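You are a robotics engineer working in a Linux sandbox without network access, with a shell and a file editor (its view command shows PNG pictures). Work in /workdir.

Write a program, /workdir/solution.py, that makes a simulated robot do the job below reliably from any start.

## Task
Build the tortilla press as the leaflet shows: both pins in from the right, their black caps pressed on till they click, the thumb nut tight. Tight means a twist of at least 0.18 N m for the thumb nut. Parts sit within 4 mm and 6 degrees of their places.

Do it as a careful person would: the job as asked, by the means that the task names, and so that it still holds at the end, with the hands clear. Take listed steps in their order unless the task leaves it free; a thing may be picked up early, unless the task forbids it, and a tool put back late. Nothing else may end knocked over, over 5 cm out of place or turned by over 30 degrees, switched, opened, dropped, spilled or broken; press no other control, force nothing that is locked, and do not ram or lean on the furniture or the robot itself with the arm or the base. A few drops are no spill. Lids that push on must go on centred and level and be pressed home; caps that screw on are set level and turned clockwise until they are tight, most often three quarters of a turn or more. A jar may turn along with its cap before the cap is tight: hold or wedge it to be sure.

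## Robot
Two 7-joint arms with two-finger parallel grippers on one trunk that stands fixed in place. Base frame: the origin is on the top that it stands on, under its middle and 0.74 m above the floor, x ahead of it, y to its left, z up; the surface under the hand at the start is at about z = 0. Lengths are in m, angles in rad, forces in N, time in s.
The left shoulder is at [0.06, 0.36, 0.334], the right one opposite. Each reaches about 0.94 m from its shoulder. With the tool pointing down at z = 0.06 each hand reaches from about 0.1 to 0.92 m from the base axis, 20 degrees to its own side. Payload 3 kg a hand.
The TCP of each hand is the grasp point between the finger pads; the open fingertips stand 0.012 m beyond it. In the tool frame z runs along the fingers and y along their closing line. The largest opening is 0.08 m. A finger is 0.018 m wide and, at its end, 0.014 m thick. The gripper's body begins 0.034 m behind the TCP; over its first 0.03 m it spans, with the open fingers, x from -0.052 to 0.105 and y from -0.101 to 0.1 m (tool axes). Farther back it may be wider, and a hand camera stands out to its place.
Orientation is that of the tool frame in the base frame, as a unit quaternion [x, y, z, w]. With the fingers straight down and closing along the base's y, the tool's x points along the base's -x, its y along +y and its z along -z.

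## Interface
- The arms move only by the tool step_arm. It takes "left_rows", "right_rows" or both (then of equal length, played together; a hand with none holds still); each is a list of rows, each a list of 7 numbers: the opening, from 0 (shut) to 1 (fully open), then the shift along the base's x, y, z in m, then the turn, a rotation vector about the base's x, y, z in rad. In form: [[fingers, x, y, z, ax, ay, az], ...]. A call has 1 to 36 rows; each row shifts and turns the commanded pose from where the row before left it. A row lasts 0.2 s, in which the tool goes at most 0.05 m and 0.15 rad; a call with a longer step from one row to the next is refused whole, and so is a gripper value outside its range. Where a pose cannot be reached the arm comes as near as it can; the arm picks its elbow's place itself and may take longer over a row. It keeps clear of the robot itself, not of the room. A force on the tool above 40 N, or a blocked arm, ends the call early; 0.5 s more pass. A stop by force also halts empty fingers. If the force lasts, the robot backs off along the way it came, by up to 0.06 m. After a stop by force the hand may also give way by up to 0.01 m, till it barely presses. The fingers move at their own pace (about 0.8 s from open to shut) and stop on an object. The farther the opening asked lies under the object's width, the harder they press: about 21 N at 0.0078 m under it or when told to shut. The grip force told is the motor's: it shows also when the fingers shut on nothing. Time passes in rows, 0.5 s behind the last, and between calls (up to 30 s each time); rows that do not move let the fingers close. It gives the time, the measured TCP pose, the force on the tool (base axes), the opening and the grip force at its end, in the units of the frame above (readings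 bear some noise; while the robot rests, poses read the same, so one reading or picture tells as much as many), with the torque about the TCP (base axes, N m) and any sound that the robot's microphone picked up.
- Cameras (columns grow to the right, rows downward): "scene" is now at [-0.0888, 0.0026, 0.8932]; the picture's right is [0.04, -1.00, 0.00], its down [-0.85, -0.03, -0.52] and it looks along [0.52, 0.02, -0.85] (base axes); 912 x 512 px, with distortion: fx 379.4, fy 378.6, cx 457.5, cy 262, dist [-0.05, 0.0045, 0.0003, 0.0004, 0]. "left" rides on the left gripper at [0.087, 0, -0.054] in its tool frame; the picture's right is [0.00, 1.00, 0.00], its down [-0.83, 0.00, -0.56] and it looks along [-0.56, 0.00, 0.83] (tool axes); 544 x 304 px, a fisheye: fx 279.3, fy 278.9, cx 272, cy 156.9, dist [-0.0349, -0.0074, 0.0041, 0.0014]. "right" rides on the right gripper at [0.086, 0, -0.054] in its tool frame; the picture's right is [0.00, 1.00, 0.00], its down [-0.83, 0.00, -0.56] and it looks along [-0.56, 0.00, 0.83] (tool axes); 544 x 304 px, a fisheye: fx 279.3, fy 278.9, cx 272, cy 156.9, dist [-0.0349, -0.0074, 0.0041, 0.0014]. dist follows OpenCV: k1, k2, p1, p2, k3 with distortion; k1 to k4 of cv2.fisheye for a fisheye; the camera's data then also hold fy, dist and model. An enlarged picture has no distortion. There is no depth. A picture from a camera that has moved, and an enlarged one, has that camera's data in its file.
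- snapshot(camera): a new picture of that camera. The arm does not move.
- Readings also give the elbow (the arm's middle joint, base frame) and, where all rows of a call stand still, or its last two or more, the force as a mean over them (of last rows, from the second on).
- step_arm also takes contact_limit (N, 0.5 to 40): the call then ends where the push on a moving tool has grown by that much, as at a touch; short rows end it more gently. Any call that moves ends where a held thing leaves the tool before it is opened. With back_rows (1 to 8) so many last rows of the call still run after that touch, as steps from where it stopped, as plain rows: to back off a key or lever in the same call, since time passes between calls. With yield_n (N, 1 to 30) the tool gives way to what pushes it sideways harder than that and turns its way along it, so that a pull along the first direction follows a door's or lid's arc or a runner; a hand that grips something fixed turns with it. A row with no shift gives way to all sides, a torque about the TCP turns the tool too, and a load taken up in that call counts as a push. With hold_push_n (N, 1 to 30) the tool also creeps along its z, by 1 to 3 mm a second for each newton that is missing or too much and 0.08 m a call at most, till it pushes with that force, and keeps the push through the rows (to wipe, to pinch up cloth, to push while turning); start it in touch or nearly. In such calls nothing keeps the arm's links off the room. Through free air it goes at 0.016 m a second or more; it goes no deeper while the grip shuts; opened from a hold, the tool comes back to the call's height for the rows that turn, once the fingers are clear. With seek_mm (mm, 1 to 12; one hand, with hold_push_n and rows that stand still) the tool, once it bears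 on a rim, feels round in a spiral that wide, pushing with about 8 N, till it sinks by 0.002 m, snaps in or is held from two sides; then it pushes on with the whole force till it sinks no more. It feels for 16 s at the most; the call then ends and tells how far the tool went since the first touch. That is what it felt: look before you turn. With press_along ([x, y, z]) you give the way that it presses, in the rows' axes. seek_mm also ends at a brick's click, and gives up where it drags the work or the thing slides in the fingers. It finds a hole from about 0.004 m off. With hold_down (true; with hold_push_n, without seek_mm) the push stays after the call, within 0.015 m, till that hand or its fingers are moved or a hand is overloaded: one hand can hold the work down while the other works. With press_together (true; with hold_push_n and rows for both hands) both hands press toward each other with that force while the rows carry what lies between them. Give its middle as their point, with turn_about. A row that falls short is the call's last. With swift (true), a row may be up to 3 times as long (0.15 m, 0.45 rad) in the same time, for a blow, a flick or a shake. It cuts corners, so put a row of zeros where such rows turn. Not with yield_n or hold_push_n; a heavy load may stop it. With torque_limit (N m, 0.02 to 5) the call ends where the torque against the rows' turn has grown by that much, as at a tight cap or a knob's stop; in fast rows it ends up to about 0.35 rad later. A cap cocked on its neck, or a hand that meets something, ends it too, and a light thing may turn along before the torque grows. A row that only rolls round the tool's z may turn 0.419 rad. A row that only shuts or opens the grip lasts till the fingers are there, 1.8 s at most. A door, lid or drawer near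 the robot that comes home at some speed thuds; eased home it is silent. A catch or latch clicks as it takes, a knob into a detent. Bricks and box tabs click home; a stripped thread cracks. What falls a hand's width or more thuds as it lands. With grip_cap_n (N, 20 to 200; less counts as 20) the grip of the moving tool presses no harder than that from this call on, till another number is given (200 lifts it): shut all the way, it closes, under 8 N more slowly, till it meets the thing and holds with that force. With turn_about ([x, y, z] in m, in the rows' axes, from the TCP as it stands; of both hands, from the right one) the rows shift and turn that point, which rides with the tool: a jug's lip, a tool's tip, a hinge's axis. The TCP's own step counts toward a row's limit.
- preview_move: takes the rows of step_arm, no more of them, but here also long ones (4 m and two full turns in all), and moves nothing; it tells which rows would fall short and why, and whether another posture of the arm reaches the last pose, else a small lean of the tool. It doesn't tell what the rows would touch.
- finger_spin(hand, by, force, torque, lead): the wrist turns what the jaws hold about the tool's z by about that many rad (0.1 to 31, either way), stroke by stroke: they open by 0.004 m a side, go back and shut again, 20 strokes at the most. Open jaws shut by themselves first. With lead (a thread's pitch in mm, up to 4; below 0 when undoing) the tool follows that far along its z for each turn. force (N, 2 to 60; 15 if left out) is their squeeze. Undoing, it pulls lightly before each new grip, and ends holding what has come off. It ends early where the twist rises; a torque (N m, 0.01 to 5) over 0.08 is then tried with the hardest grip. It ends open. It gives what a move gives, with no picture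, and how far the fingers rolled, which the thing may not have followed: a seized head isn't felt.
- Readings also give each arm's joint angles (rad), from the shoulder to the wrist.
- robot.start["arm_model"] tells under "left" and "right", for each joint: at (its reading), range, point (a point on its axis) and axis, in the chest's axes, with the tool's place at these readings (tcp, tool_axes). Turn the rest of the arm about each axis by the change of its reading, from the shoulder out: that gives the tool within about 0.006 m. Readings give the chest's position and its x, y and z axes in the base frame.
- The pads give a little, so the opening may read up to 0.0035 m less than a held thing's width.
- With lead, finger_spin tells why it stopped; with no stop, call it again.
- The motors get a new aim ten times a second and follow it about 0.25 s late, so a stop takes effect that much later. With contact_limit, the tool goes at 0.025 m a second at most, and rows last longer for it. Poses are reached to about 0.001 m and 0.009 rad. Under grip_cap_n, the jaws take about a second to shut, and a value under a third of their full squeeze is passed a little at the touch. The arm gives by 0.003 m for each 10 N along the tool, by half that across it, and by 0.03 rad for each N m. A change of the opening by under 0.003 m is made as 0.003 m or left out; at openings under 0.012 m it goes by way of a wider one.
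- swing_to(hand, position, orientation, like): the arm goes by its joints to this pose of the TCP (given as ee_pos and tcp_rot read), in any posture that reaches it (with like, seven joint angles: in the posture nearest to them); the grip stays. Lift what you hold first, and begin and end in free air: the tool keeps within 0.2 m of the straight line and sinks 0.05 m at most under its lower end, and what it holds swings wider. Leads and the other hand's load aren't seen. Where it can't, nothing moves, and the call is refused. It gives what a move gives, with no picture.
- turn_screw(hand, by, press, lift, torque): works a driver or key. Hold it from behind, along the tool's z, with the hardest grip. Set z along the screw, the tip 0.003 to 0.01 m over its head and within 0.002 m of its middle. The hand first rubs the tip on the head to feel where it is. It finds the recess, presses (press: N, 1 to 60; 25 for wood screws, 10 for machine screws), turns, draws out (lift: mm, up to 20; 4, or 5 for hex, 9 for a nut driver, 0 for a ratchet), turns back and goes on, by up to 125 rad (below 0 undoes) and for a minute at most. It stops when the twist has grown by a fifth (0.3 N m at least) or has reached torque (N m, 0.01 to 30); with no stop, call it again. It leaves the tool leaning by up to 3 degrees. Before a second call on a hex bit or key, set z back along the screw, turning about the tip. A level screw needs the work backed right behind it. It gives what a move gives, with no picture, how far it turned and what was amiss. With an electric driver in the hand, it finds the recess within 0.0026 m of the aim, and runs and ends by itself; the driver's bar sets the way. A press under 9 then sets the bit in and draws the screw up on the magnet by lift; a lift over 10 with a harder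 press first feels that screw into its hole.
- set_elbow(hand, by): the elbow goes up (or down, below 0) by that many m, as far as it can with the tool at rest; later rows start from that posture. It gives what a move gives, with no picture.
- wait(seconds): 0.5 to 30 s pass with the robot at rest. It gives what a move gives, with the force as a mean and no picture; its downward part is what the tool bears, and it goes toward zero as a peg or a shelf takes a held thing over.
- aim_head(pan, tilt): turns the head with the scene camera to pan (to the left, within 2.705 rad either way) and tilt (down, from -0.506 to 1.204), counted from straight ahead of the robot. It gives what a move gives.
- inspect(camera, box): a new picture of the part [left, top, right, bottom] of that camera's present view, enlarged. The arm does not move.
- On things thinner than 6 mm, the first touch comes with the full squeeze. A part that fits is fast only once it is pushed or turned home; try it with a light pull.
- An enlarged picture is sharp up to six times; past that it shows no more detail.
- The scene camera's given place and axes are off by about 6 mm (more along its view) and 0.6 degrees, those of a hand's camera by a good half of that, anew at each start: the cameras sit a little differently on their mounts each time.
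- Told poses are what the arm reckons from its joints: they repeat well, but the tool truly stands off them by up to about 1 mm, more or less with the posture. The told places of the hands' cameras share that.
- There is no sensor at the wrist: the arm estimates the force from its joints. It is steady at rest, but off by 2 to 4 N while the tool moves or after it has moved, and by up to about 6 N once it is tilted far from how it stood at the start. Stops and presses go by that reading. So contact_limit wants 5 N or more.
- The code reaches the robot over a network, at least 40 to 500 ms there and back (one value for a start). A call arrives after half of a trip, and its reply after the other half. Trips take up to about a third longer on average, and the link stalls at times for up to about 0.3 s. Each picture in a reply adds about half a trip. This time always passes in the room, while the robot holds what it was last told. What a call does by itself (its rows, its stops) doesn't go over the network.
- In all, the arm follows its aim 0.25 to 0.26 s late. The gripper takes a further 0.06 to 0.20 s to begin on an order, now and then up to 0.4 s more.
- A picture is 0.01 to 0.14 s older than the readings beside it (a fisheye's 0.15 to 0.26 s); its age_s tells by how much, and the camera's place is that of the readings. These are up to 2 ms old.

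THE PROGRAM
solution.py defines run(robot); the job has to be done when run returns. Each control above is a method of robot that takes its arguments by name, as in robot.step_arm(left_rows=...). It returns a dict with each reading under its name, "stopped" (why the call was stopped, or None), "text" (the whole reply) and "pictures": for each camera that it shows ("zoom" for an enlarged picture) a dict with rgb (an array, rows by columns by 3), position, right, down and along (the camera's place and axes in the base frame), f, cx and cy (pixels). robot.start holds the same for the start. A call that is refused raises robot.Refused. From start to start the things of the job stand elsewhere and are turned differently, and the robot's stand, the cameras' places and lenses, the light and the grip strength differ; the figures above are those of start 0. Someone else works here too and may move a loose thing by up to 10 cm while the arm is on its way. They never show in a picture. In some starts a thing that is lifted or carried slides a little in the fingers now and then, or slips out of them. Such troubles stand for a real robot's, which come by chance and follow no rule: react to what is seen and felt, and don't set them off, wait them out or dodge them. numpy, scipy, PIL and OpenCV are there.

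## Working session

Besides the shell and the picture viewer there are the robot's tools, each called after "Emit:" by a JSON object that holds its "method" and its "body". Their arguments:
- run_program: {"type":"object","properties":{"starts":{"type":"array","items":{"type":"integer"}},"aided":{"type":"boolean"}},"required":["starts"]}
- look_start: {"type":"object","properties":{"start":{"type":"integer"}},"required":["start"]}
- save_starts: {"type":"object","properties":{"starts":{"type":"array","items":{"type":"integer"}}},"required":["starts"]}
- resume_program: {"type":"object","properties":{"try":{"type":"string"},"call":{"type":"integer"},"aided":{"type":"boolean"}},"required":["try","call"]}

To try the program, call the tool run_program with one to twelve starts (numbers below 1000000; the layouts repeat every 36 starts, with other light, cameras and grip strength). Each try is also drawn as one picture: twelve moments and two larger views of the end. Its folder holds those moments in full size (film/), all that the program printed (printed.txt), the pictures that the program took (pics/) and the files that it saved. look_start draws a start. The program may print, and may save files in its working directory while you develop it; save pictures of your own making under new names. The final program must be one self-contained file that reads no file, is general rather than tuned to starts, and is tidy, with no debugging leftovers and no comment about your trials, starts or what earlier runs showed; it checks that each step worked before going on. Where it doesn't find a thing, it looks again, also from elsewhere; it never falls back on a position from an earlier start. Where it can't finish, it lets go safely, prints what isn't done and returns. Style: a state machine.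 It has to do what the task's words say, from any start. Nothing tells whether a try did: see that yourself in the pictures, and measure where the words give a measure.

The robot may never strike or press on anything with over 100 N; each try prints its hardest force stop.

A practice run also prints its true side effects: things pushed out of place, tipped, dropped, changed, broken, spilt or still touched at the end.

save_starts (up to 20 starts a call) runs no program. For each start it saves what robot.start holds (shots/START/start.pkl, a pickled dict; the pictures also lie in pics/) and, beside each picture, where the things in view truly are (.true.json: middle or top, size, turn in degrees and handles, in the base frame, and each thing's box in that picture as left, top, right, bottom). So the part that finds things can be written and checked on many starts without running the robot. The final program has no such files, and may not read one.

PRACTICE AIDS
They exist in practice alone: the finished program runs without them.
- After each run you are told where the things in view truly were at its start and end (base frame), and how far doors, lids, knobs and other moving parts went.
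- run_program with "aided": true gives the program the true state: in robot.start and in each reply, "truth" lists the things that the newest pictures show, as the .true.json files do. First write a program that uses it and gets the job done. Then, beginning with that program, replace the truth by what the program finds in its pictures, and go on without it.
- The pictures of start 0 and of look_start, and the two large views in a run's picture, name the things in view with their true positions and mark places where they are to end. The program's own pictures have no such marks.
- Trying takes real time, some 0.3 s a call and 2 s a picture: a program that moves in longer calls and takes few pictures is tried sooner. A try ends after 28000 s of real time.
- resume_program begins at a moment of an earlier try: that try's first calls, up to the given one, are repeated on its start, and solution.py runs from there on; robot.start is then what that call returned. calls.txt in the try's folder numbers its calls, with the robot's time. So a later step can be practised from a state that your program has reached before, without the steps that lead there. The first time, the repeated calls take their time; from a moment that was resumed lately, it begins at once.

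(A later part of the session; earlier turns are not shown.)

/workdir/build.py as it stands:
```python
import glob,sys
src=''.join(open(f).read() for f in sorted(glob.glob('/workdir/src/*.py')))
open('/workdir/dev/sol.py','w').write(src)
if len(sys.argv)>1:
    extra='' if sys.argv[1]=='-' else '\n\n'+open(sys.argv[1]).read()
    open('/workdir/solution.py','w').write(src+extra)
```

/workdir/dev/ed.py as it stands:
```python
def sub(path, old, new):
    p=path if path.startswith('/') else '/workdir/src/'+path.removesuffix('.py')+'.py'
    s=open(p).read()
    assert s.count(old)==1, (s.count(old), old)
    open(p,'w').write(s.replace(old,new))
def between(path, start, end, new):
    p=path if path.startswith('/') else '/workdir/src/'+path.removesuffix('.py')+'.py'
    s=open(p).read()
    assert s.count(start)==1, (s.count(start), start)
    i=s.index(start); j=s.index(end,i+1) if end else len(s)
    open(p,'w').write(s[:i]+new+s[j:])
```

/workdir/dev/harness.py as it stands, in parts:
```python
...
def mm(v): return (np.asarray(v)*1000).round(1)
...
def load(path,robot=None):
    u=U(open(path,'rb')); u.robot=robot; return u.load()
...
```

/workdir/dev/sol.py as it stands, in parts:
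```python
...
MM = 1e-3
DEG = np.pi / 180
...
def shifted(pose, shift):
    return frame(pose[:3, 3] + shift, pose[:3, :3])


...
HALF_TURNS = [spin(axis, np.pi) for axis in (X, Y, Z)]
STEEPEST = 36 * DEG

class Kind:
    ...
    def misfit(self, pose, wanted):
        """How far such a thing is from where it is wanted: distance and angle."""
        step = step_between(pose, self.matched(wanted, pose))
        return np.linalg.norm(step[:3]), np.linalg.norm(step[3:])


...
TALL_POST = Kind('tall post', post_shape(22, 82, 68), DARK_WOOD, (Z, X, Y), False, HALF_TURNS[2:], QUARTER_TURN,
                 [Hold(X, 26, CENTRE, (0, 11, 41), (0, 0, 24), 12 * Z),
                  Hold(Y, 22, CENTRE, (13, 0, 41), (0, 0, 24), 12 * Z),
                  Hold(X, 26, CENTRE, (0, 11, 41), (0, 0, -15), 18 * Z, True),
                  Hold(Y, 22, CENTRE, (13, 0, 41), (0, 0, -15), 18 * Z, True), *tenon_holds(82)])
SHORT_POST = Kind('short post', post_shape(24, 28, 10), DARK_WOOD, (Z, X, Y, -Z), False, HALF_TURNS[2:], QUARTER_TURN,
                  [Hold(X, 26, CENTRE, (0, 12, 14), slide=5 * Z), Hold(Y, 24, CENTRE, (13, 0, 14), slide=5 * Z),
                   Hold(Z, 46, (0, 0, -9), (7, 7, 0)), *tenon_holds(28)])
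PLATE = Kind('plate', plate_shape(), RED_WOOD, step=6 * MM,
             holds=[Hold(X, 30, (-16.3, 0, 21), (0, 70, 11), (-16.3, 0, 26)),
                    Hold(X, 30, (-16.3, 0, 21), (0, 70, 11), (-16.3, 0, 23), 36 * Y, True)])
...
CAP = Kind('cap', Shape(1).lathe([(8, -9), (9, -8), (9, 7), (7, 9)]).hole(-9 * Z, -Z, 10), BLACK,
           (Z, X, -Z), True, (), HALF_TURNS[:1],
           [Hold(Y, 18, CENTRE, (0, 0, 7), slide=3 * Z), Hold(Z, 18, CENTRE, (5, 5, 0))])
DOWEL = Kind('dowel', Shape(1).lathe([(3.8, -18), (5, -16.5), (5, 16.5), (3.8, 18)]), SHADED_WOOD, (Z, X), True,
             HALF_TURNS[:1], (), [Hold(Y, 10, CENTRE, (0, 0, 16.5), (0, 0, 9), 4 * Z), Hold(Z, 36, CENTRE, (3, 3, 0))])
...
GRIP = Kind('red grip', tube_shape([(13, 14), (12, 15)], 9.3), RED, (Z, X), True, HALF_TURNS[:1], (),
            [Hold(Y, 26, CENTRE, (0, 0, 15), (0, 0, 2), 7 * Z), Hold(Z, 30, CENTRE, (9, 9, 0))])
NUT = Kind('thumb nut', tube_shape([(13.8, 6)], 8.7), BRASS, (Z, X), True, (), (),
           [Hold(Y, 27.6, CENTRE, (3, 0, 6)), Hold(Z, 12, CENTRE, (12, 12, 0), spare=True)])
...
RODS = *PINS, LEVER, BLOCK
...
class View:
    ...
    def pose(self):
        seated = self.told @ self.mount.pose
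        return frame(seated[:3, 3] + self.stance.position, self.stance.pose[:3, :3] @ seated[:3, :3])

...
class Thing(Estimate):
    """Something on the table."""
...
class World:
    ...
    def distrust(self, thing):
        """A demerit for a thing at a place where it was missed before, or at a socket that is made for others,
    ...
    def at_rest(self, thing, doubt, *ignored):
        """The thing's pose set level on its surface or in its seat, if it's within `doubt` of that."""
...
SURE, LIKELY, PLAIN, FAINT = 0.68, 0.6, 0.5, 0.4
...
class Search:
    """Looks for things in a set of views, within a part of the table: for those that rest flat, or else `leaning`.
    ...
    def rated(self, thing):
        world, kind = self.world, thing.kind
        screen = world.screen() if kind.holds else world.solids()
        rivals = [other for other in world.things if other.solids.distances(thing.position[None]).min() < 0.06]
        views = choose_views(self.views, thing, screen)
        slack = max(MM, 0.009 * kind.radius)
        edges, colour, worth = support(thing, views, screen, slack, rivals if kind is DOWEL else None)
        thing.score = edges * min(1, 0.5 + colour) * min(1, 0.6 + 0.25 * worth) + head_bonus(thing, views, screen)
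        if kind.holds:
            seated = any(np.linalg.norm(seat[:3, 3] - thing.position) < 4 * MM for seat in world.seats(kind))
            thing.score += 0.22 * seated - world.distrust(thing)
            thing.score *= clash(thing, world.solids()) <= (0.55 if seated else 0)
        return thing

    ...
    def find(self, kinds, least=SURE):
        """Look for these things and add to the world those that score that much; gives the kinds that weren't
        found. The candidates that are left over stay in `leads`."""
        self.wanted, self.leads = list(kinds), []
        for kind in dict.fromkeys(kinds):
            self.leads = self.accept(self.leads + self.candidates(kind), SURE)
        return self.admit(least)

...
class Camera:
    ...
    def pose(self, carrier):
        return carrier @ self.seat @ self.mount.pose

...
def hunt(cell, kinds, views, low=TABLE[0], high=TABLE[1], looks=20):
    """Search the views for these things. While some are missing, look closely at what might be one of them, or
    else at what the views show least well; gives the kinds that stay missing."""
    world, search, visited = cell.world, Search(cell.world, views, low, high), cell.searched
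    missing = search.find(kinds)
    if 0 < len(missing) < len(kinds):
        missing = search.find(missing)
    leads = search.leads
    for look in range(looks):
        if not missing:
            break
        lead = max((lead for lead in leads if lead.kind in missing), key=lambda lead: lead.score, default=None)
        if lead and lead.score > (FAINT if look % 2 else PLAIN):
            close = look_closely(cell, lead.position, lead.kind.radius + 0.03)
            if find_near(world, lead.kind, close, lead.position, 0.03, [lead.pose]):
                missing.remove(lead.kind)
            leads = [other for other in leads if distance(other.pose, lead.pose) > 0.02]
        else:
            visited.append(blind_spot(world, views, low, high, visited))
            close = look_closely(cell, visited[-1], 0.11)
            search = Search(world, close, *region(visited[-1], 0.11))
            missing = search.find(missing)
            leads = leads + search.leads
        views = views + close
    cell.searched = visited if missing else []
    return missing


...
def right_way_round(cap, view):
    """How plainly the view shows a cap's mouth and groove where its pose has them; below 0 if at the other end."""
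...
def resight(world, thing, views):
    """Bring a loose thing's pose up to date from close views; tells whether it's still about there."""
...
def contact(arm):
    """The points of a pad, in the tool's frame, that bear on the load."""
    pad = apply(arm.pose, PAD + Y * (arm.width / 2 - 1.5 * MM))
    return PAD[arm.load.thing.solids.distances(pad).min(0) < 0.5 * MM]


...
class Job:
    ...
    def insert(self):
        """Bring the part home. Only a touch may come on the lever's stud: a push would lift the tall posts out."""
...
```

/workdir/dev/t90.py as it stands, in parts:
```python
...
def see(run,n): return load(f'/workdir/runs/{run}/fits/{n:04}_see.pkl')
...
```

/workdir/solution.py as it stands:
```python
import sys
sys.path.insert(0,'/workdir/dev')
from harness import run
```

```bash
cd /workdir/dev && cat t90.py | head -30; cat > t101.py <<'EOF'
from t90 import *
import sol
for k in (TALL_POST,SHORT_POST,PLATE,CAP,DOWEL,GRIP,NUT):
    out=[]
    for s in (36,46,56):
        sol.STEEPEST=s*DEG; k.__dict__.pop('leans',None); out.append(len(k.leans))
    print(k.name,out,round(k.step*1000,1))
true=np.array([532.8,-79,25.7])*MM
for s in (36,46):
  sol.STEEPEST=s*DEG; SHORT_POST.__dict__.pop('leans',None)
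  for n in (288,296,302,310,423,434,440,446):
    world,views,low,high,kinds,k=load(f'/workdir/runs/048_start94/fits/{n:04}_find.pkl'); world.things=world.things[:k]
    t0=time.time(); srch=Search(world,views,low,high,leaning=True)
    if (high-low).max()>0.2: print(n,'wide',mm(low),mm(high)); continue
    m=srch.find(kinds); b=world.things[-1] if not m else max(srch.leads,key=lambda t:t.score,default=None)
    print(s,n,mm(low),mm(high),len(views),not m,b and (round(b.score,2),mm(b.position-true),b.pose[:3,2].round(2)),round(time.time()-t0))
EOF
python3 t101.py
```

```text
from harness import *
import harness, dv
def see(run,n): return load(f'/workdir/runs/{run}/fits/{n:04}_see.pkl')
def fl(x): return eval(repr(x).replace("np.float64","").replace("np.True_","True"))
def crop(v,t,im,m=25):
    p=v.project(t.corners); lo=np.maximum(p.min(0)-m,0).astype(int); hi=np.minimum(p.max(0)+m,v.size).astype(int); c=(lo+hi)//2; h=(hi-lo).max()//2
    return np.array(Image.fromarray(im).crop((c[0]-h,c[1]-h,c[0]+h,c[1]+h)).resize((500,500),Image.BICUBIC))
from PIL import Image
if __name__=='__main__':
    ims=[]
    for run,n,pos,ax in (('046_start78',396,(429,-220.3,14.8),(1,0.03,0)),('046_start78',320,(606,247.5,15),(-0.02,1,0))):
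        world,thing,views=see(run,n)
        for v in views:
            t=Thing(LONG_PIN,frame(np.array(pos)*MM,turn_onto(Z,unit(np.array(ax,float))))).believe(2*MM,1*DEG)
            s=confirm(t,views,world.solids(thing),[2,1.5,1]); print(s,mm(t.position),support(t,[v],world.solids(thing),MM),v.f,v.size, v.scale(t.position)*MM)
            ims+=[crop(v,t,v.rgb),crop(v,t,overlay(v,[t],Solids()))]
    dv.sheet(ims,'/workdir/v/a.png',4,400)
tall post [22, 32, 37] 5.3
short post [26, 40, 42] 3.9
plate [76, 115, 157] 6.0
cap [4, 4, 4] 2.7
dowel [1, 2, 2] 3.0
red grip [2, 3, 3] 3.1
thumb nut [1, 3, 3] 2.8
288 wide [170. 210.] [390. 430.]
36 296 [ 499.9 -123.2] [587.1 -36. ] 2 False (np.float64(0.61), array([-0. ,  1.2, -1.2]), array([0.09, 0.83, 0.55])) 6
302 wide [ 210. -450.] [ 430. -230.]
310 wide [490.  30.] [710. 250.]
36 423 [630. 390.] [820. 540.] 2 False (np.float64(0.34), array([290.2, 465. ,  -2.1]), array([-0.91, -0.1 , -0.39])) 3
434 wide [ 120. -500.] [820. 540.]
440 wide [ 430. -130.] [650.  90.]
36 446 [ 500.2 -132.8] [587.4 -45.7] 2 True (np.float64(0.84), array([-0. ,  0.2,  0.2]), array([0.1 , 0.78, 0.61])) 4
288 wide [170. 210.] [390. 430.]
46 296 [ 499.9 -123.2] [587.1 -36. ] 2 True (np.float64(0.83), array([-0. , -0.3,  0.4]), array([0.09, 0.78, 0.62])) 6
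302 wide [ 210. -450.] [ 430. -230.]
310 wide [490.  30.] [710. 250.]
46 423 [630. 390.] [820. 540.] 2 False (np.float64(0.34), array([290.2, 465. ,  -2.1]), array([-0.91, -0.1 , -0.39])) 4
434 wide [ 120. -500.] [820. 540.]
440 wide [ 430. -130.] [650.  90.]
46 446 [ 500.2 -132.8] [587.4 -45.7] 2 True (np.float64(0.84), array([-0.1,  0.2,  0.3]), array([0.1 , 0.78, 0.62])) 7
```

```bash
cd /workdir/dev && cat > t102.py <<'EOF'
from t90 import *
import sol
true=np.array([532.8,-79,25.7])*MM
sol.STEEPEST=46*DEG
for n in (53,282,434,440):
    world,views,low,high,kinds,k=load(f'/workdir/runs/048_start94/fits/{n:04}_find.pkl'); world.things=world.things[:k]
    t0=time.time(); srch=Search(world,views,low,high,leaning=True)
    m=srch.find([SHORT_POST]); bs=[world.things[-1]] if not m else sorted(srch.leads,key=lambda t:-t.score)[:3]
    print(n,mm(low),mm(high),len(views),not m,[(round(float(b.score),2),mm(b.position-true),b.pose[:3,2].round(2)) for b in bs],round(time.time()-t0))
EOF
python3 t102.py
```

```text
Still running in the background as job /tmp/bash_jobs.1000/c5d5f96316e6 (pid 16948).
```

```bash
cat /tmp/bash_jobs.1000/c5d5f96316e6/stdout; kill -- -$(cat /tmp/bash_jobs.1000/c5d5f96316e6/pid); top -bn1 | head -12
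```

```text
top - 23:34:40 up 17:32,  0 users,  load average: 1.02, 0.95, 0.98
Tasks: 81 total, 1 running, 78 sleep, 0 d-sleep, 0 stopped, 2 zombie
%Cpu(s):  0.0 us,  0.0 sy,  0.0 ni,100.0 id,  0.0 wa,  0.0 hi,  0.0 si,  0.0 st 
MiB Mem :   3984.7 total,   3396.1 free,    417.0 used,    467.6 buff/cache     
MiB Swap:      0.0 total,      0.0 free,      0.0 used.   3567.7 avail Mem 

  PID USER      PR  NI    VIRT    RES    SHR S  %CPU  %MEM     TIME+ COMMAND
    1 root      10 -10   69804  15984   9960 S   0.0   0.4   7:02.63 process_a+
    2 root      20   0       0      0      0 S   0.0   0.0   0:00.02 kthreadd
    3 root      20   0       0      0      0 S   0.0   0.0   0:00.00 pool_work+
    4 root       0 -20       0      0      0 I   0.0   0.0   0:00.00 kworker/R+
    5 root       0 -20       0      0      0 I   0.0   0.0   0:00.00 kworker/R+
```

```bash
cd /workdir && cat > /tmp/e3.py <<'EOF'
import sys
sys.path.insert(0,'/workdir/dev')
from ed import *
sub('20_parts','STEEPEST = 36 * DEG','STEEPEST = 46 * DEG')
sub('40_find','thing.score += 0.22 * seated - world.distrust(thing)','thing.score += 0.22 * (seated and thing.score > 0.18) - world.distrust(thing)')
sub('80_survey','if lead and lead.score > (FAINT if look % 2 else PLAIN):','if lead and lead.score > (FAINT - 0.01 * look if look % 2 else PLAIN):')
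EOF
python3 /tmp/e3.py; python3 build.py; grep -E "^==|PRINT|find |plan " runs/048_start99/log.txt | cut -c1-200 | grep -vE "approach|tick_off|verify|insert|line_up|carry" | sed -n 1,75p
```

```text
== #0 survey_table [left tall post] real 0 cpu 1
   find 4s leaflet 0.68 [303  16   0]  
   find 48s pin board 0.89 [489 284   0] | post board 0.77 [ 500 -243    0]  
   find 208s long pin 0.96 [620 289  22] | short pin 0.96 [564 256  23] | tall post 1.15 [ 583 -219   67] | tall post 1.13 [ 587 -159   68] | plate 0.84 [ 407 -328   16] | lever 0.91 [500 290  17] | r
   find 22s  MISSING ['block', 'dowel'] leads dowel 0.61 [299 281  19] dowel 0.61 [299 281  19] block 0.59 [236 319  13]
   find 0s dowel 0.73 [301 280  19]  
   find 1s block 0.75 [233 320   7]  
== #65 choose [left tall post] real 396 cpu 93
   plan tall post [ 587.3 -159.1   66.9] 1s right 0.4 g 0.0 (0, 1, 0, 0) pick 0.2/0 place 0.2/0  
== #73 grasp [left tall post] real 405 cpu 94
== #90 choose [right tall post] real 445 cpu 102
   plan tall post [ 582.7 -218.9   66.9] 0s right 0.1 g 0.0 (0, 1, 0, 0) pick 0.1/0 place 0.0/0  
== #96 grasp [right tall post] real 452 cpu 103
== #113 choose [left short post] real 494 cpu 110
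   plan short post [649.2 -87.2  32. ] 1s left 0.4 g 0.0 (0, 1, 0, 0) pick 0.2/0 place 0.2/0  
== #121 grasp [left short post] real 505 cpu 112
== #138 choose [right short post] real 555 cpu 120
   plan short post [ 648.2 -348.    37.9] 0s right 0.3 g 0.0 (1, 1, 0, 0) pick 0.1/0 place 0.2/0  
== #146 grasp [right short post] real 566 cpu 122
== #164 choose [plate] real 629 cpu 128
   plan plate [ 407.4 -328.1   15.9] 1s right 4.2 g 0.6 (0, -1, 0, 0) pick 2.1/0 place 1.6/0  
== #170 grasp [plate] real 642 cpu 129
== #191 choose [long pin] real 698 cpu 134
   plan long pin [619.7 288.6  21.9] 2s left 1.5 g 0.0 (0, 1, 280, 0) pick 0.2/10 place 1.3/10  
== #199 grasp [long pin] real 716 cpu 137
== #214 push_pin [long pin] real 809 cpu 159
== #222 choose [cap of the long pin] real 830 cpu 161
   plan cap [ 649.9 -228.1   15.4] 1s right 3.0 g 1.0 (0, 1, 320, 0) pick 0.5/23 place 1.4/50  
== #228 choose [cap of the long pin] real 844 cpu 162
   plan cap [ 646.  -227.9   17.8] 12s right 4.7 g 0.7 (0, 1, 0, 0) pick 0.1/1 place 0.4/0  [430.  -35.   61.7]
== #232 choose [cap of the long pin] real 866 cpu 173
   plan cap [ 645.4 -228.4   21.4] 1s right 2.6 g 0.3 (0, 1, 320, 0) pick 0.8/33 place 1.6/50  
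== #236 choose [cap of the long pin] real 876 cpu 174
   plan cap [ 653.7 -227.6   17.3] 12s right 5.0 g 0.7 (0, 1, 0, 0) pick 0.1/1 place 0.6/0  [430.  -35.   61.7]
== #240 choose [cap of the long pin] real 902 cpu 185
   plan cap [ 654.  -227.7   21.7] 1s right 3.3 g 0.3 (0, 1, 320, 0) pick 1.3/32 place 1.8/50  
== #245 choose [cap of the long pin] real 912 cpu 187
   plan cap [ 645.9 -228.2   17.3] 12s right 4.7 g 0.7 (0, 1, 0, 0) pick 0.1/1 place 0.4/0  [430.  -35.   61.7]
== #249 choose [cap of the long pin] real 934 cpu 198
   plan cap [ 645.  -229.4   22.4] 1s right 2.6 g 0.3 (0, 1, 320, 0) pick 0.7/33 place 1.6/50  
== #253 choose [cap of the long pin] real 942 cpu 199
   plan cap [ 653.4 -226.9   17.3] 14s right 5.0 g 0.7 (0, 1, 0, 0) pick 0.1/1 place 0.6/0  [430.  -35.   61.7]
== #257 choose [cap of the long pin] real 964 cpu 209
   plan cap [ 654.2 -227.1   22.4] 1s right 3.3 g 0.3 (0, 1, 320, 0) pick 1.3/32 place 1.8/50  
== #262 choose [cap of the long pin] real 972 cpu 210
   plan cap [ 645.8 -228.4   17.2] 24s right 4.7 g 0.7 (0, 1, 0, 0) pick 0.1/1 place 0.4/0  [430.  -35.   61.7]
== #266 choose [cap of the long pin] real 1006 cpu 222
   plan cap [ 645.7 -229.2   20.7] 1s right 2.7 g 0.3 (0, 1, 320, 0) pick 0.8/33 place 1.6/50  
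== #270 choose [cap of the long pin] real 1014 cpu 223
   plan cap [ 653.8 -226.8   17.4] 17s right 5.0 g 0.7 (0, 1, 0, 0) pick 0.1/1 place 0.6/0  [430.  -35.   61.7]
== #274 choose [cap of the long pin] real 1040 cpu 234
   plan cap [ 653.8 -227.3   21.5] 1s right 3.5 g 0.3 (0, 1, 320, 0) pick 1.4/33 place 1.8/50  
== #279 choose [cap of the long pin] real 1048 cpu 235
   plan cap [ 645.3 -227.8   17.4] 27s right 4.8 g 0.7 (0, 1, 0, 0) pick 0.1/1 place 0.4/0  [430.  -35.   61.7]
== #283 choose [cap of the long pin] real 1086 cpu 248
   plan cap [ 645.3 -227.6   21.4] 1s right 2.6 g 0.3 (0, 1, 320, 0) pick 0.8/33 place 1.6/50  
== #287 choose [cap of the long pin] real 1095 cpu 249
   plan cap [ 653.9 -228.5   17.5] 24s right 5.0 g 0.7 (0, 1, 0, 0) pick 0.1/1 place 0.6/0  [430.  -35.   61.7]
== #291 choose [cap of the long pin] real 1132 cpu 262
   plan cap [ 653.8 -228.6   21.4] 2s right 3.7 g 0.6 (0, 1, 320, 0) pick 1.4/33 place 1.7/50  
== #296 choose [cap of the long pin] real 1142 cpu 263
   plan cap [ 645.5 -227.4   17.5] 12s right 4.8 g 0.7 (0, 1, 0, 0) pick 0.2/1 place 0.4/0  [430.  -35.   61.7]
== #300 choose [cap of the long pin] real 1163 cpu 273
   plan cap [ 646.3 -226.3   21.1] 0s right 2.5 g 0.3 (0, 1, 320, 0) pick 0.7/32 place 1.6/50  
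== #304 choose [cap of the long pin] real 1170 cpu 274
   plan cap [ 653.2 -230.1   17.3] 14s right 4.9 g 0.7 (0, 1, 0, 0) pick 0.1/1 place 0.6/0  [430.  -35.   61.7]
== #308 choose [cap of the long pin] real 1193 cpu 283
   plan cap [ 653.3 -229.5   21.1] 1s right 3.4 g 0.3 (0, 1, 320, 0) pick 1.4/33 place 1.8/50  
== #313 choose [cap of the long pin] real 1203 cpu 284
   plan cap [ 649.6 -228.9   15.1] 9s right 4.8 g 0.7 (0, 1, 0, 0) pick 0.2/0 place 0.4/0  [430.  -35.   61.7]
== #319 grasp [cap of the long pin] real 1224 cpu 294
== #327 lay_down [cap of the long pin] real 1238 cpu 294
== #332 choose [cap of the long pin] real 1246 cpu 295
   plan cap [430.3 -34.5  62.3] 1s right 2.7 g 0.5 (0, 1, 310, 0) pick 1.6/50 place 0.6/40  
== #339 grasp [cap of the long pin] real 1257 cpu 296
```

```bash
cd /workdir && grep -E "resight|^== " runs/048_start99/log.txt | sed -n '/#222 choose/,/#327/p' | grep resight | cut -c1-160; ls runs/048_start99/ov | grep -E "^02(2[2-9]|3|4)|^031" | tr '\n' ' '; sed -n 1,138p src/85_sight.py
```

```text
   resight cap True 0.89 d [-4.   0.2  2.4] [ -3.6 -15.    0.1] at [ 646.  -227.9   17.8] [ 0.02 -0.    1.  ]
   resight cap True 0.74 d [-0.6 -0.4  3.6] [ 0.4 -8.4 -0. ] at [ 645.4 -228.4   21.4] [-0.12 -0.01  0.99]
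   resight cap True 0.87 d [ 8.3  0.8 -4.1] [-0.4  6.1 -0. ] at [ 653.7 -227.6   17.3] [-0.02 -0.    1.  ]
   resight cap True 0.71 d [ 0.3 -0.   4.4] [0.7 8.6 0. ] at [ 654.  -227.7   21.7] [ 0.13 -0.01  0.99]
   resight cap True 0.89 d [-8.2 -0.5 -4.4] [-0.9 -6.5  0. ] at [ 645.9 -228.2   17.3] [0.02 0.   1.  ]
   resight cap True 0.72 d [-0.9 -1.2  5.1] [ 2.2 -8.1 -0. ] at [ 645.  -229.4   22.4] [-0.12 -0.03  0.99]
   resight cap True 0.86 d [ 8.4  2.5 -5.1] [-1.7  5.9 -0. ] at [ 653.4 -226.9   17.3] [-0.02 -0.    1.  ]
   resight cap True 0.71 d [ 0.8 -0.2  5.1] [-2.2  9.1 -0. ] at [ 654.2 -227.1   22.4] [0.14 0.04 0.99]
   resight cap True 0.90 d [-8.4 -1.3 -5.2] [ 1.8 -6.8 -0. ] at [ 645.8 -228.4   17.2] [0.02 0.   1.  ]
   resight cap True 0.75 d [-0.1 -0.8  3.5] [ 1.9 -8.  -0. ] at [ 645.7 -229.2   20.7] [-0.12 -0.03  0.99]
   resight cap True 0.85 d [ 8.1  2.3 -3.3] [-1.5  5.7 -0. ] at [ 653.8 -226.8   17.4] [-0.02 -0.    1.  ]
   resight cap True 0.72 d [-0.  -0.5  4.1] [-1.   8.2  0. ] at [ 653.8 -227.3   21.5] [0.12 0.01 0.99]
   resight cap True 0.90 d [-8.5 -0.5 -4.1] [ 0.8 -6.1 -0. ] at [ 645.3 -227.8   17.4] [0.02 0.   1.  ]
   resight cap True 0.75 d [-0.1  0.2  4. ] [-0.8 -8.4  0. ] at [ 645.3 -227.6   21.4] [-0.13  0.02  0.99]
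   resight cap True 0.87 d [ 8.7 -0.9 -3.9] [ 0.7  6.4 -0. ] at [ 653.9 -228.5   17.5] [-0.02  0.    1.  ]
   resight cap True 0.70 d [-0.1 -0.   3.9] [2.3 7.8 0. ] at [ 653.8 -228.6   21.4] [ 0.12 -0.04  0.99]
   resight cap True 0.90 d [-8.4  1.2 -3.9] [-2.  -5.7  0. ] at [ 645.5 -227.4   17.5] [ 0.02 -0.    1.  ]
   resight cap True 0.76 d [0.8 1.1 3.6] [-3.8 -8.2  0.1] at [ 646.3 -226.3   21.1] [-0.12  0.06  0.99]
   resight cap True 0.85 d [ 6.9 -3.8 -3.8] [ 3.1  6.3 -0. ] at [ 653.2 -230.1   17.3] [-0.01  0.01  1.  ]
   resight cap True 0.71 d [0.1 0.6 3.8] [ 4.1  7.8 -0. ] at [ 653.3 -229.5   21.1] [ 0.12 -0.06  0.99]
   resight cap True 0.91 d [-3.7  0.7 -5.9] [-3.4 -7.   0. ] at [ 649.6 -228.9   15.1] [ 0. -0.  1.]
   resight cap True 0.93 d [ 0.8 -0.3 -0.1] [-0. -0.  0.] at [ 650.4 -229.2   15. ] [-0.  0.  1.]
   resight cap True 0.91 d [-1.1  0.5  1.6] [ 0.3  0.5 -0. ] at [ 649.3 -228.7   16.7] [ 0.01 -0.    1.  ]
0222_conf.jpg 0222_head.jpg 0222_reg.jpg 0228_see.jpg 0232_see.jpg 0236_see.jpg 0240_see.jpg 0245_see.jpg 0249_see.jpg 0313_see.jpg 0317_see.jpg 0319_see.jpg 

# ---------------------------------------------------------------- close looks

def around(points, margin):
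    return np.concatenate([points + margin * side * axis for side in (-1, 1) for axis in (X, Y, Z)])


def confirm(thing, views, screen, reaches):
    """Fit a thing within what is believed of it; gives how well the views then bear it out."""
    fit([Match(view, thing) for view in views], [thing], screen, np.array(reaches) * MM)
    edges, colour, _ = support(thing, views, screen)
    thing.score = edges * min(1, 0.5 + colour)
    return thing.score


def right_way_round(cap, view):
    """How plainly the view shows a cap's mouth and groove where its pose has them; below 0 if at the other end."""
    eye = unit(apply(inverse(cap.pose), view.eye))

    def brightness(radii, angles, heights):
        points = np.stack(np.broadcast_arrays(radii * np.cos(angles), radii * np.sin(angles), heights), -1)
        return np.log(view.colours(view.project(apply(cap.pose, points * MM)), 1).mean(-1))

    side = brightness(9, np.arctan2(eye[1], eye[0]) + np.linspace(-1, 1, 15)[:, None], np.linspace(-6, 6, 121))
    dips = np.median(np.minimum(side[:, :-16], side[:, 16:]) - side[:, 8:-8], 0)
    middle, rim = np.median(brightness(np.array([[2], [6]]), np.arange(0, 6, 0.25), 9 * np.sign(eye[2])), 1)
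    return np.tanh(5 * (dips[-40:].max() - dips[:40].max() + (0.2 - rim + middle) * eye[2]))


def resight(world, thing, views):
    """Bring a loose thing's pose up to date from close views; tells whether it's still about there."""
    kind, screen, wide = thing.kind, world.solids(thing), [5, 4, 3, 2, 1.5, 1]

    def fitted(guess, reaches):
        free, reach = Thing(kind, guess), reaches[0] * MM
        free.believe(0.6 * reach, np.minimum(15 * DEG, 1.2 * reach / kind.spans), guess[:3, :3])
        confirm(free, views, screen, reaches)
        rest = Thing(kind, world.at_rest(free, 3 * MM, thing))
        if rest.pose is free.pose:
            return [free]
        rest.believe((3 * MM, 3 * MM, 0.2 * MM), (0.05 * DEG, 0.05 * DEG, 5 * DEG))
        rest.score = confirm(rest, views, screen, reaches[-4:]) + (0.12 if kind in PINS else 0.05)
        return [free, rest]

    def merit(option):
        if kind is CAP:
            return option.score + 0.2 * right_way_round(option, views[-1])
        if kind in PINS:
            return (option.score + support(option, views, screen, MM)[0]) / 2 + head_bonus(option, views, screen)
        turned_over = kind is LEVER and kind.misfit(option.pose, thing.pose)[1] > 45 * DEG
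        return option.score + head_bonus(option, views, screen) - 0.2 * turned_over

    guesses = [thing.pose] + [thing.pose @ alike for alike in kind.lookalikes if kind.radius < 0.04 or kind is LEVER]
    level = [world.at_rest(Thing(kind, guess), 12 * MM, thing) for guess in guesses]
    guesses += [pose for pose, guess in zip(level, guesses) if kind.misfit(pose, guess)[1] > 3 * DEG]
    if kind in PINS:
        guesses += [shifted(thing.pose, unit(np.cross(Z, thing.pose[:3, 2])) * aside * MM) for aside in (-9, -4, 4, 9)]
    fits = fitted(thing.pose, [1.5, 1, 0.7]) + [option for guess in guesses for option in fitted(guess, wide)]
    best = max(fits, key=merit)
    if kind in RODS and merit(best) < 0.8:
        others = [option for guess in in_line_with(best, views, screen) for option in fitted(guess, wide[2:])]
        best = max([best, *others], key=lambda option: merit(option) + 0.04 * (option is best))
    score = merit(best) if kind in PINS else best.score
    if score > PLAIN:
        thing.pose, thing.score = kind.matched(best.pose, thing.pose), score
    return score > PLAIN


def contact(arm):
    """The points of a pad, in the tool's frame, that bear on the load."""
    pad = apply(arm.pose, PAD + Y * (arm.width / 2 - 1.5 * MM))
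    return PAD[arm.load.thing.solids.distances(pad).min(0) < 0.5 * MM]


def girth(thing, view):
    """The length round as much of a thing's outline as the view shows."""
    pixels = view.project(apply(thing.pose, trace(view, thing, view.screen).points)).astype(np.float32)
    return cv2.arcLength(cv2.convexHull(pixels), True) + 1 if len(pixels) else 1


def sight_load(arm, view):
    """Bring up to date how the load sits in the fingers; tells whether the view shows it there.
    It is taken to have stayed put, or else to have pitched and slid down, and only then to have slid otherwise."""
    (thing, grasp, down), tool = arm.load, arm.pose
    screen, pivot = arm.cell.world.solids(thing), np.r_[contact(arm), [PAD_MIDDLE * Z]].mean(0)
    pitch = max(4 * MM / thing.kind.radius, 2.5 * DEG)
    pitches = np.arange(-int(35 * DEG / pitch), 35 * DEG / pitch) * pitch

    def fitted(guess, way, along, across):
        axes = tool[:3, :3] @ turn_onto(Z, way)
        guess.believe(np.array([across, 0.3, along]) * MM, np.array([0.4, 1.5 * along, 0.6]) * DEG, axes)
        confirm(guess, [view], screen, [3, 2, 1.5, 1, 0.7, 0.5][2 * (along < 1):])
        shrinkage = min(girth(guess, view) / girth(thing, view), 1) ** 0.5
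        slid, turned = np.linalg.norm(step_between(guess.pose, thing.pose).reshape(2, 3), axis=1)
        return guess.score * shrinkage - min(15 * slid, 0.06) - 0.17 * turned - 0.02 * (along + across), guess

    def likeliest(shifts):
        slips = [Thing(thing.kind, tool @ frame(pivot, turn(Y * pitch)) @ frame(shift * MM - pivot) @ grasp)
                 for shift in shifts for pitch in pitches]
        slips.sort(key=lambda slip: promise(slip, [view], screen) * girth(slip, view) ** 0.5)
        return [Thing(thing.kind, thing.pose), *slips[-4:]]

    fits = [fitted(Thing(thing.kind, thing.pose), Z, 0.25, 0.25)]
    if fits[0][1].score < 0.85:
        for way in np.unique(unit(np.array([down, -tool[2, :3]]) * (1, 0, 1)).round(1), axis=0):
            fits += [fitted(guess, unit(way), 2, 0.2) for guess in likeliest(np.arange(-6, 31, 3)[:, None] * way)]
    if max(guess.score for _, guess in fits) < 0.8:
        fits += [fitted(guess, Z, 2, 2) for guess in likeliest(np.mgrid[-9:10:3, 0:1, -6:10:3].reshape(3, -1).T)]
    best = max(fits, key=lambda pair: pair[0])[1]
    if best.score > FAINT:
        thing.pose, thing.score = best.pose, best.score
        arm.hold(thing)
    return best.score > FAINT


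def witness(cell):
    """A picture of the whole press by the scene camera."""
    corners = apply(cell.world.base.pose, patch((0, 0), (0.15, 0.13), (0, 0.14)))
    return cell.look(cell.head, np.eye(4), corners, Estimate(shift=0.6 * MM, rotation=LOCKED))


def register(world, views, head, arm=None):
    """Set the press, with all that is built into it, where a hand's views and the scene camera's show it;
    gives how well they do. The load of the arm, if one is given, is fitted along with it."""
    base = world.base
    base.move_to(BASE.resting(Z, base.position * (1, 1, 0), np.arctan2(*base.pose[1::-1, 0])))
    base.believe(np.array([2, 2, 0.5]) * MM, np.array([0.05, 0.05, 0.6]) * DEG)
    matches = [Match(view, thing) for thing in world.press for view in (*views, head)]
    loads = [arm.load.thing] if arm else []
    for load in loads:
        load.believe(np.array([0.7, 0.2, 0.3]) * MM, np.array([0.2, 0.3, 0.3]) * DEG, arm.pose[:3, :3])
    fit(matches + [Match(view, load) for load in loads for view in (views[-1], head)], [base, head.stance, *loads],
        world.solids(*world.press, *loads), np.array([4, 3, 2, 1.5, 1, 0.7]) * MM)
    for load in loads:
        arm.hold(load)
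    shares = np.array([edges_found(thing, view, world.solids(thing), 0.8 * MM) for view, thing in matches])
    return (shares[:, 0].sum() + 6) / (shares[:, 1].sum() + 10)
```

```bash
cd /workdir && python3 ov.py 048_99 4 400 228_see 232_see 236_see 240_see 245_see 313_see 317_see 319_see; grep -n "def at_rest" -A22 src/35_world.py;  grep -n "def level_under" -A12 src/35_world.py
```

```text
(1600, 800) [(544, 544), (544, 544), (544, 544), (544, 544), (544, 544), (544, 544), (544, 544), (544, 544)]
70:    def at_rest(self, thing, doubt, *ignored):
71-        """The thing's pose set level on its surface or in its seat, if it's within `doubt` of that."""
72-        kind, pose = thing.kind, thing.pose
73-        seats = [seat[2, 3] for seat in self.seats(kind) if np.linalg.norm(seat[:3, 3] - thing.position) < 8 * MM]
74-        up = pose[2, :3]
75-        face = unit(up * (1, 1, 0)) if kind.turned and abs(up[2]) < 0.5 else np.round(up)
76-        height = seats[0] if seats else self.level_under(thing, *ignored) - (kind.corners @ face).min()
77-        if kind in PINS and not seats and abs(up[2]) < 0.5:
78-            rod, doubt = Rod(kind, X), 2.5 * doubt
79-            ground = self.levels_under(apply(pose, rod.stations[:, None] * Z), thing, *ignored)
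80-            (height,), (slope,) = rod.lying(ground[None])
81-            face = unit(face + slope * Z)
82-        if angle_between(face, up) < doubt / max(kind.radius, 20 * MM) and abs(pose[2, 3] - height) < doubt:
83-            return frame((*pose[:2, 3], height), turn_onto(pose[:3, :3] @ face, Z) @ pose[:3, :3])
84-        return pose
63:    def level_under(self, thing, *ignored):
64-        foot = thing.corners[thing.corners[:, 2] < thing.corners[:, 2].min() + 2 * MM].mean(0)
65-        return self.levels_under(foot[None], thing, *ignored)[0]
66-
67-    def seats(self, kind):
68-        return [board.pose @ seat for board in self.things for seat in board.kind.seats.get(kind, ())]
69-
70-    def at_rest(self, thing, doubt, *ignored):
71-        """The thing's pose set level on its surface or in its seat, if it's within `doubt` of that."""
72-        kind, pose = thing.kind, thing.pose
73-        seats = [seat[2, 3] for seat in self.seats(kind) if np.linalg.norm(seat[:3, 3] - thing.position) < 8 * MM]
74-        up = pose[2, :3]
75-        face = unit(up * (1, 1, 0)) if kind.turned and abs(up[2]) < 0.5 else np.round(up)
```

View /workdir/v/a.png

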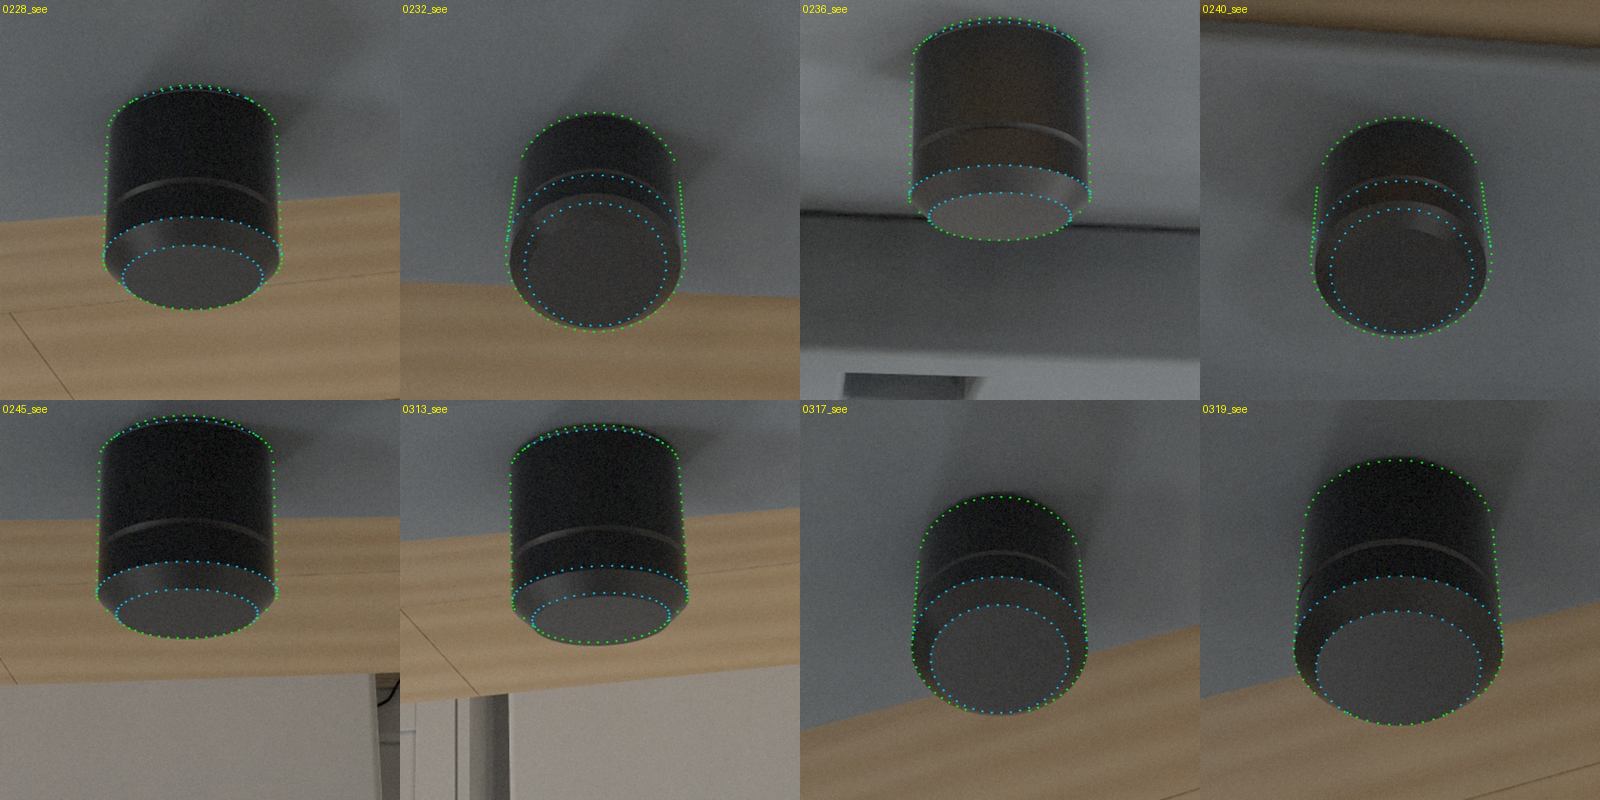

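```bash
cd /workdir/dev && cat > t103.py <<'EOF'
from t90 import *
import sol
c0=sol.confirm
def confirm(thing,views,screen,reaches):
    b=thing.pose; s=c0(thing,views,screen,reaches); print('   ',reaches[0],mm(b[:3,3]),b[:3,2].round(2),'->',mm(thing.position),thing.pose[:3,2].round(2),round(s,2),round(float(right_way_round(thing,views[-1])),2)); return s
sol.confirm=confirm
for n in (228,232,236,319):
    world,thing,views=see('048_start99',n); print(n,mm(views[-1].eye-thing.position))
    sol.resight(world,thing,views); print(mm(thing.position),flush=True)
EOF
timeout 200 python3 t103.py; grep -n "^BEVEL\|^PLAY\|^MODEL_SPREAD\|^EDGE_" ../src/*.py
```

```text
228 [-125.9   28.    79.2]
    1.5 [ 649.9 -228.1   15.4] [ 0.28 -0.06  0.96] -> [ 649.1 -228.6   15.7] [ 0.27 -0.06  0.96] 0.68 0.23
    5 [ 649.9 -228.1   15.4] [ 0.28 -0.06  0.96] -> [ 646.  -227.9   17.8] [ 0.02 -0.    1.  ] 0.89 0.62
    3 [ 646.  -227.9   14.9] [ 0. -0.  1.] -> [ 645.2 -227.8   15. ] [-0. -0.  1.] 0.53 0.52
    5 [ 649.9 -228.1   15.4] [-0.28  0.06 -0.96] -> [ 645.2 -227.8   17.4] [ 0.  0. -1.] 0.77 -0.6
    3 [ 645.2 -227.8   14.9] [ 0.  0. -1.] -> [ 647.  -228.2   14.9] [ 0. -0. -1.] 0.55 -0.57
    5 [ 649.9 -228.1   14.9] [ 0. -0.  1.] -> [ 646.1 -228.    17.7] [ 0.02 -0.01  1.  ] 0.9 0.54
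    3 [ 646.1 -228.    14.9] [ 0. -0.  1.] -> [ 645.2 -227.8   14.9] [-0. -0.  1.] 0.54 0.52
    5 [ 649.9 -228.1   14.9] [-0.  0. -1.] -> [ 645.6 -227.9   17.1] [-0. -0. -1.] 0.78 -0.63
    3 [ 645.6 -227.9   14.9] [-0. -0. -1.] -> [ 648.2 -228.5   15. ] [ 0.  0. -1.] 0.72 -0.53
[ 646.  -227.9   17.8]
232 [-86.6   2.4 124.4]
    1.5 [ 646.  -227.9   17.8] [ 0.02 -0.    1.  ] -> [ 646.3 -228.1   18.2] [-0.05 -0.01  1.  ] 0.54 0.66
    5 [ 646.  -227.9   17.8] [ 0.02 -0.    1.  ] -> [ 645.4 -228.4   21.4] [-0.12 -0.01  0.99] 0.74 0.77
    5 [ 646.  -227.9   17.8] [-0.02  0.   -1.  ] -> [ 646.1 -228.5   19.5] [ 0.09  0.01 -1.  ] 0.74 -0.79
[ 645.4 -228.4   21.4]
236 [139.1   8.7  54. ]
    1.5 [ 645.4 -228.4   21.4] [-0.12 -0.01  0.99] -> [ 645.2 -228.4   21.1] [-0.17 -0.01  0.99] 0.35 0.17
    5 [ 645.4 -228.4   21.4] [-0.12 -0.01  0.99] -> [ 634.7 -229.    19.7] [0.12 0.04 0.99] 0.39 0.48
    5 [ 645.4 -228.4   21.4] [ 0.12  0.01 -0.99] -> [ 635.4 -229.4   19. ] [-0.12 -0.11 -0.99] 0.36 -0.33
    5 [ 645.4 -228.4   14.9] [-0. -0.  1.] -> [ 653.7 -227.6   17.3] [-0.02 -0.    1.  ] 0.87 0.4
    3 [ 653.7 -227.6   14.9] [-0. -0.  1.] -> [ 654.9 -227.5   15. ] [0. 0. 1.] 0.52 -0.14
    5 [ 645.4 -228.4   14.9] [ 0.  0. -1.] -> [ 656.3 -227.4   17.7] [-0.02  0.   -1.  ] 0.69 -0.47
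    3 [ 656.3 -227.4   14.9] [-0.  0. -1.] -> [ 656.7 -227.3   14.9] [-0. -0. -1.] 0.44 0.19
[ 653.7 -227.6   17.3]
319 [-82.1  35.3  92. ]
    1.5 [ 650.4 -229.2   15. ] [-0.  0.  1.] -> [ 649.3 -228.7   16.7] [ 0.01 -0.    1.  ] 0.91 0.68
    1.5 [ 649.3 -228.7   14.9] [ 0. -0.  1.] -> [ 650.4 -229.1   15.2] [-0. -0.  1.] 0.87 0.6
    5 [ 650.4 -229.2   15. ] [-0.  0.  1.] -> [ 648.9 -228.5   17. ] [ 0.01 -0.01  1.  ] 0.91 0.67
    3 [ 648.9 -228.5   14.9] [ 0. -0.  1.] -> [ 650.4 -229.1   15.4] [ 0. -0.  1.] 0.88 0.59
    5 [ 650.4 -229.2   15. ] [ 0. -0. -1.] -> [ 648.8 -228.5   16.2] [-0.01  0.01 -1.  ] 0.77 -0.64
    3 [ 648.8 -228.5   14.9] [ 0. -0. -1.] -> [ 649.7 -228.9   15.2] [-0.  0. -1.] 0.76 -0.71
[ 649.3 -228.7   16.7]
../src/30_fit.py:126:EDGE_CONTRAST = 0.06
../src/30_fit.py:127:EDGE_SPREAD = 0.5
../src/30_fit.py:128:EDGE_COUNT = 20
../src/30_fit.py:129:MODEL_SPREAD = 0.15 * MM
../src/30_fit.py:130:BEVEL = 0.2 * MM
../src/30_fit.py:131:PLAY = 0.5 * MM
```

```bash
cd /workdir && cp dev/sol.py dev/sol_old.py && cat > /tmp/e4.py <<'EOF'
import sys
sys.path.insert(0,'/workdir/dev')
from ed import *
sub('85_sight','''        rest = Thing(kind, world.at_rest(free, 3 * MM, thing))
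        if rest.pose is free.pose:
            return [free]
''','''        level, ray = world.at_rest(free, (3 if kind in RODS else 5) * MM, thing), free.position - views[-1].eye
        if level is free.pose:
            return [free]
        rest = Thing(kind, shifted(level, ray * (1, 1, 0) * (level[2, 3] - free.pose[2, 3]) / ray[2]))
''')
EOF
python3 /tmp/e4.py; python3 build.py; cd dev; cat > t104.py <<'EOF'
from t90 import *
import sol, inspect, re
src=open('/workdir/dev/sol_old.py').read(); old=src[src.index('def resight('):src.index('def contact(')]
g=dict(vars(sol)); exec(old,g)
part=int(sys.argv[1]); files=sorted(glob.glob('/workdir/runs/048_*/fits/*_see.pkl'))[part::2]; n=0
for f in files:
    w,t,v=load(f); p0=t.pose; a=g['resight'](w,t,v); pa,sa=t.pose,t.score
    w,t,v=load(f); b=sol.resight(w,t,v); pb=t.pose; d=t.kind.misfit(pa,pb); n+=1
    if a!=b or d[0]>0.7*MM or d[1]>2*DEG: print(f[14:],t.kind.name,len(v),a,b,'from',mm(p0[:3,3]),p0[:3,2].round(2),'old',mm(pa[:3,3]),pa[:3,2].round(2),round(sa,2),'new',mm(pb[:3,3]),pb[:3,2].round(2),round(t.score,2),flush=True)
print(n,'done')
EOF
(timeout 500 python3 t104.py 0 > /tmp/a0 2>&1 &  timeout 500 python3 t104.py 1 > /tmp/a1 2>&1; wait); sort /tmp/a0 /tmp/a1 | sed 's/\/fits//; s/_see.pkl//' | cut -c1-230
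```

```text
048_start100/0449 cap 1 True True from [ 635.  -249.7   15.4] [-0. -0.  1.] old [ 637.9 -248.2   17.7] [-0.03 -0.01  1.  ] 0.87 new [ 634.  -249.4   15.1] [-0. -0.  1.] 0.89
048_start100/0453 cap 1 True True from [ 637.9 -248.2   17.7] [-0.03 -0.01  1.  ] old [ 638.6 -248.6   17.3] [-0.02 -0.01  1.  ] 0.88 new [ 633.6 -249.5   15.1] [-0. -0.  1.] 0.9
048_start100/0460 cap 1 True True from [ 634.6 -249.4   15.6] [-0. -0.  1.] old [ 638.1 -248.6   17.7] [-0.03 -0.    1.  ] 0.83 new [ 633.9 -249.5   15.1] [-0. -0.  1.] 0.85
048_start100/0464 cap 1 True True from [ 638.1 -248.6   17.7] [-0.03 -0.    1.  ] old [ 638.7 -249.    17.1] [-0.01 -0.    1.  ] 0.88 new [ 633.9 -249.5   15.1] [-0. -0.  1.] 0.91
048_start101/0232 cap 1 True True from [429.6 -35.3  61.6] [0. 0. 1.] old [430.5 -37.4  61.3] [ 0. -0.  1.] 0.97 new [430.6 -36.2  61.1] [0. 0. 1.] 0.93
048_start101/0399 cap 2 True True from [ 631.1 -261.5   15.2] [-0. -0.  1.] old [ 630.  -261.6   14.8] [0. 0. 1.] 0.87 new [ 630.8 -261.6   15. ] [-0.  0.  1.] 0.87
048_start94/0696 short pin 2 True True from [565.2 255.7  21.9] [-0.  1.  0.] old [565.2 257.   23.4] [-0.    1.    0.02] 0.76 new [565.2 255.6  22.1] [-0.  1.  0.] 0.81
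048_start94/0725 cap 1 True True from [ 664.5 -283.3    9. ] [ 0. -0.  1.] old [ 666.8 -283.4   11.6] [-0.03  0.01  1.  ] 0.75 new [ 662.6 -282.7    9.1] [-0.  0.  1.] 0.81
048_start96/0309 dowel 1 True True from [251.3 274.5  18. ] [ 0. -0.  1.] old [252.4 273.9  18.5] [-0.02 -0.03  1.  ] 0.75 new [251.7 273.1  18.1] [-0. -0.  1.] 0.79
048_start96/0311 dowel 2 True True from [252.4 273.9  18.5] [-0.02 -0.03  1.  ] old [253.2 274.7  19.2] [-0.02 -0.02  1.  ] 0.75 new [252.3 273.8  18.5] [-0. -0.  1.] 0.79
048_start97/0371 lever 2 True True from [499.7 290.3  16.9] [0. 0. 1.] old [499.6 287.1  17. ] [ 0. -0.  1.] 0.89 new [499.6 290.6  17. ] [0. 0. 1.] 0.91
048_start97/0424 cap 1 True True from [ 608. -233.   15.] [-0. -0.  1.] old [ 612.  -235.7   17.9] [-0.02 -0.01  1.  ] 0.79 new [ 607.4 -236.5   15.1] [-0.  0.  1.] 0.79
048_start97/0428 cap 1 True True from [ 612.  -235.7   17.9] [-0.02 -0.01  1.  ] old [ 612.5 -236.8   17.4] [-0.02 -0.    1.  ] 0.83 new [ 607.2 -236.4   15.2] [-0.  0.  1.] 0.84
048_start99/0228 cap 1 True True from [ 649.9 -228.1   15.4] [ 0.28 -0.06  0.96] old [ 646.  -227.9   17.8] [ 0.02 -0.    1.  ] 0.89 new [ 650.8 -229.1   15.1] [0. 0. 1.] 0.92
048_start99/0236 cap 1 True True from [ 645.4 -228.4   21.4] [-0.12 -0.01  0.99] old [ 653.7 -227.6   17.3] [-0.02 -0.    1.  ] 0.87 new [ 648.1 -228.    15.1] [-0. -0.  1.] 0.88
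048_start99/0245 cap 1 True True from [ 654.  -227.7   21.7] [ 0.13 -0.01  0.99] old [ 645.9 -228.2   17.3] [0.02 0.   1.  ] 0.89 new [ 651.3 -228.8   15.1] [0. 0. 1.] 0.91
048_start99/0262 cap 1 True True from [ 654.2 -227.1   22.4] [0.14 0.04 0.99] old [ 645.8 -228.4   17.2] [0.02 0.   1.  ] 0.9 new [ 650.9 -228.7   15.1] [ 0. -0.  1.] 0.92
048_start99/0287 cap 1 True True from [ 645.3 -227.6   21.4] [-0.13  0.02  0.99] old [ 653.9 -228.5   17.5] [-0.02  0.    1.  ] 0.87 new [ 648.  -227.8   15.1] [-0.  0.  1.] 0.88
048_start99/0304 cap 1 True True from [ 646.3 -226.3   21.1] [-0.12  0.06  0.99] old [ 653.2 -230.1   17.3] [-0.01  0.01  1.  ] 0.85 new [ 648.5 -227.6   15.1] [-0.  0.  1.] 0.87
048_start99/0313 cap 1 True True from [ 653.3 -229.5   21.1] [ 0.12 -0.06  0.99] old [ 649.6 -228.9   15.1] [ 0. -0.  1.] 0.91 new [ 650.5 -229.    15.1] [0. 0. 1.] 0.93
157 done
158 done
```

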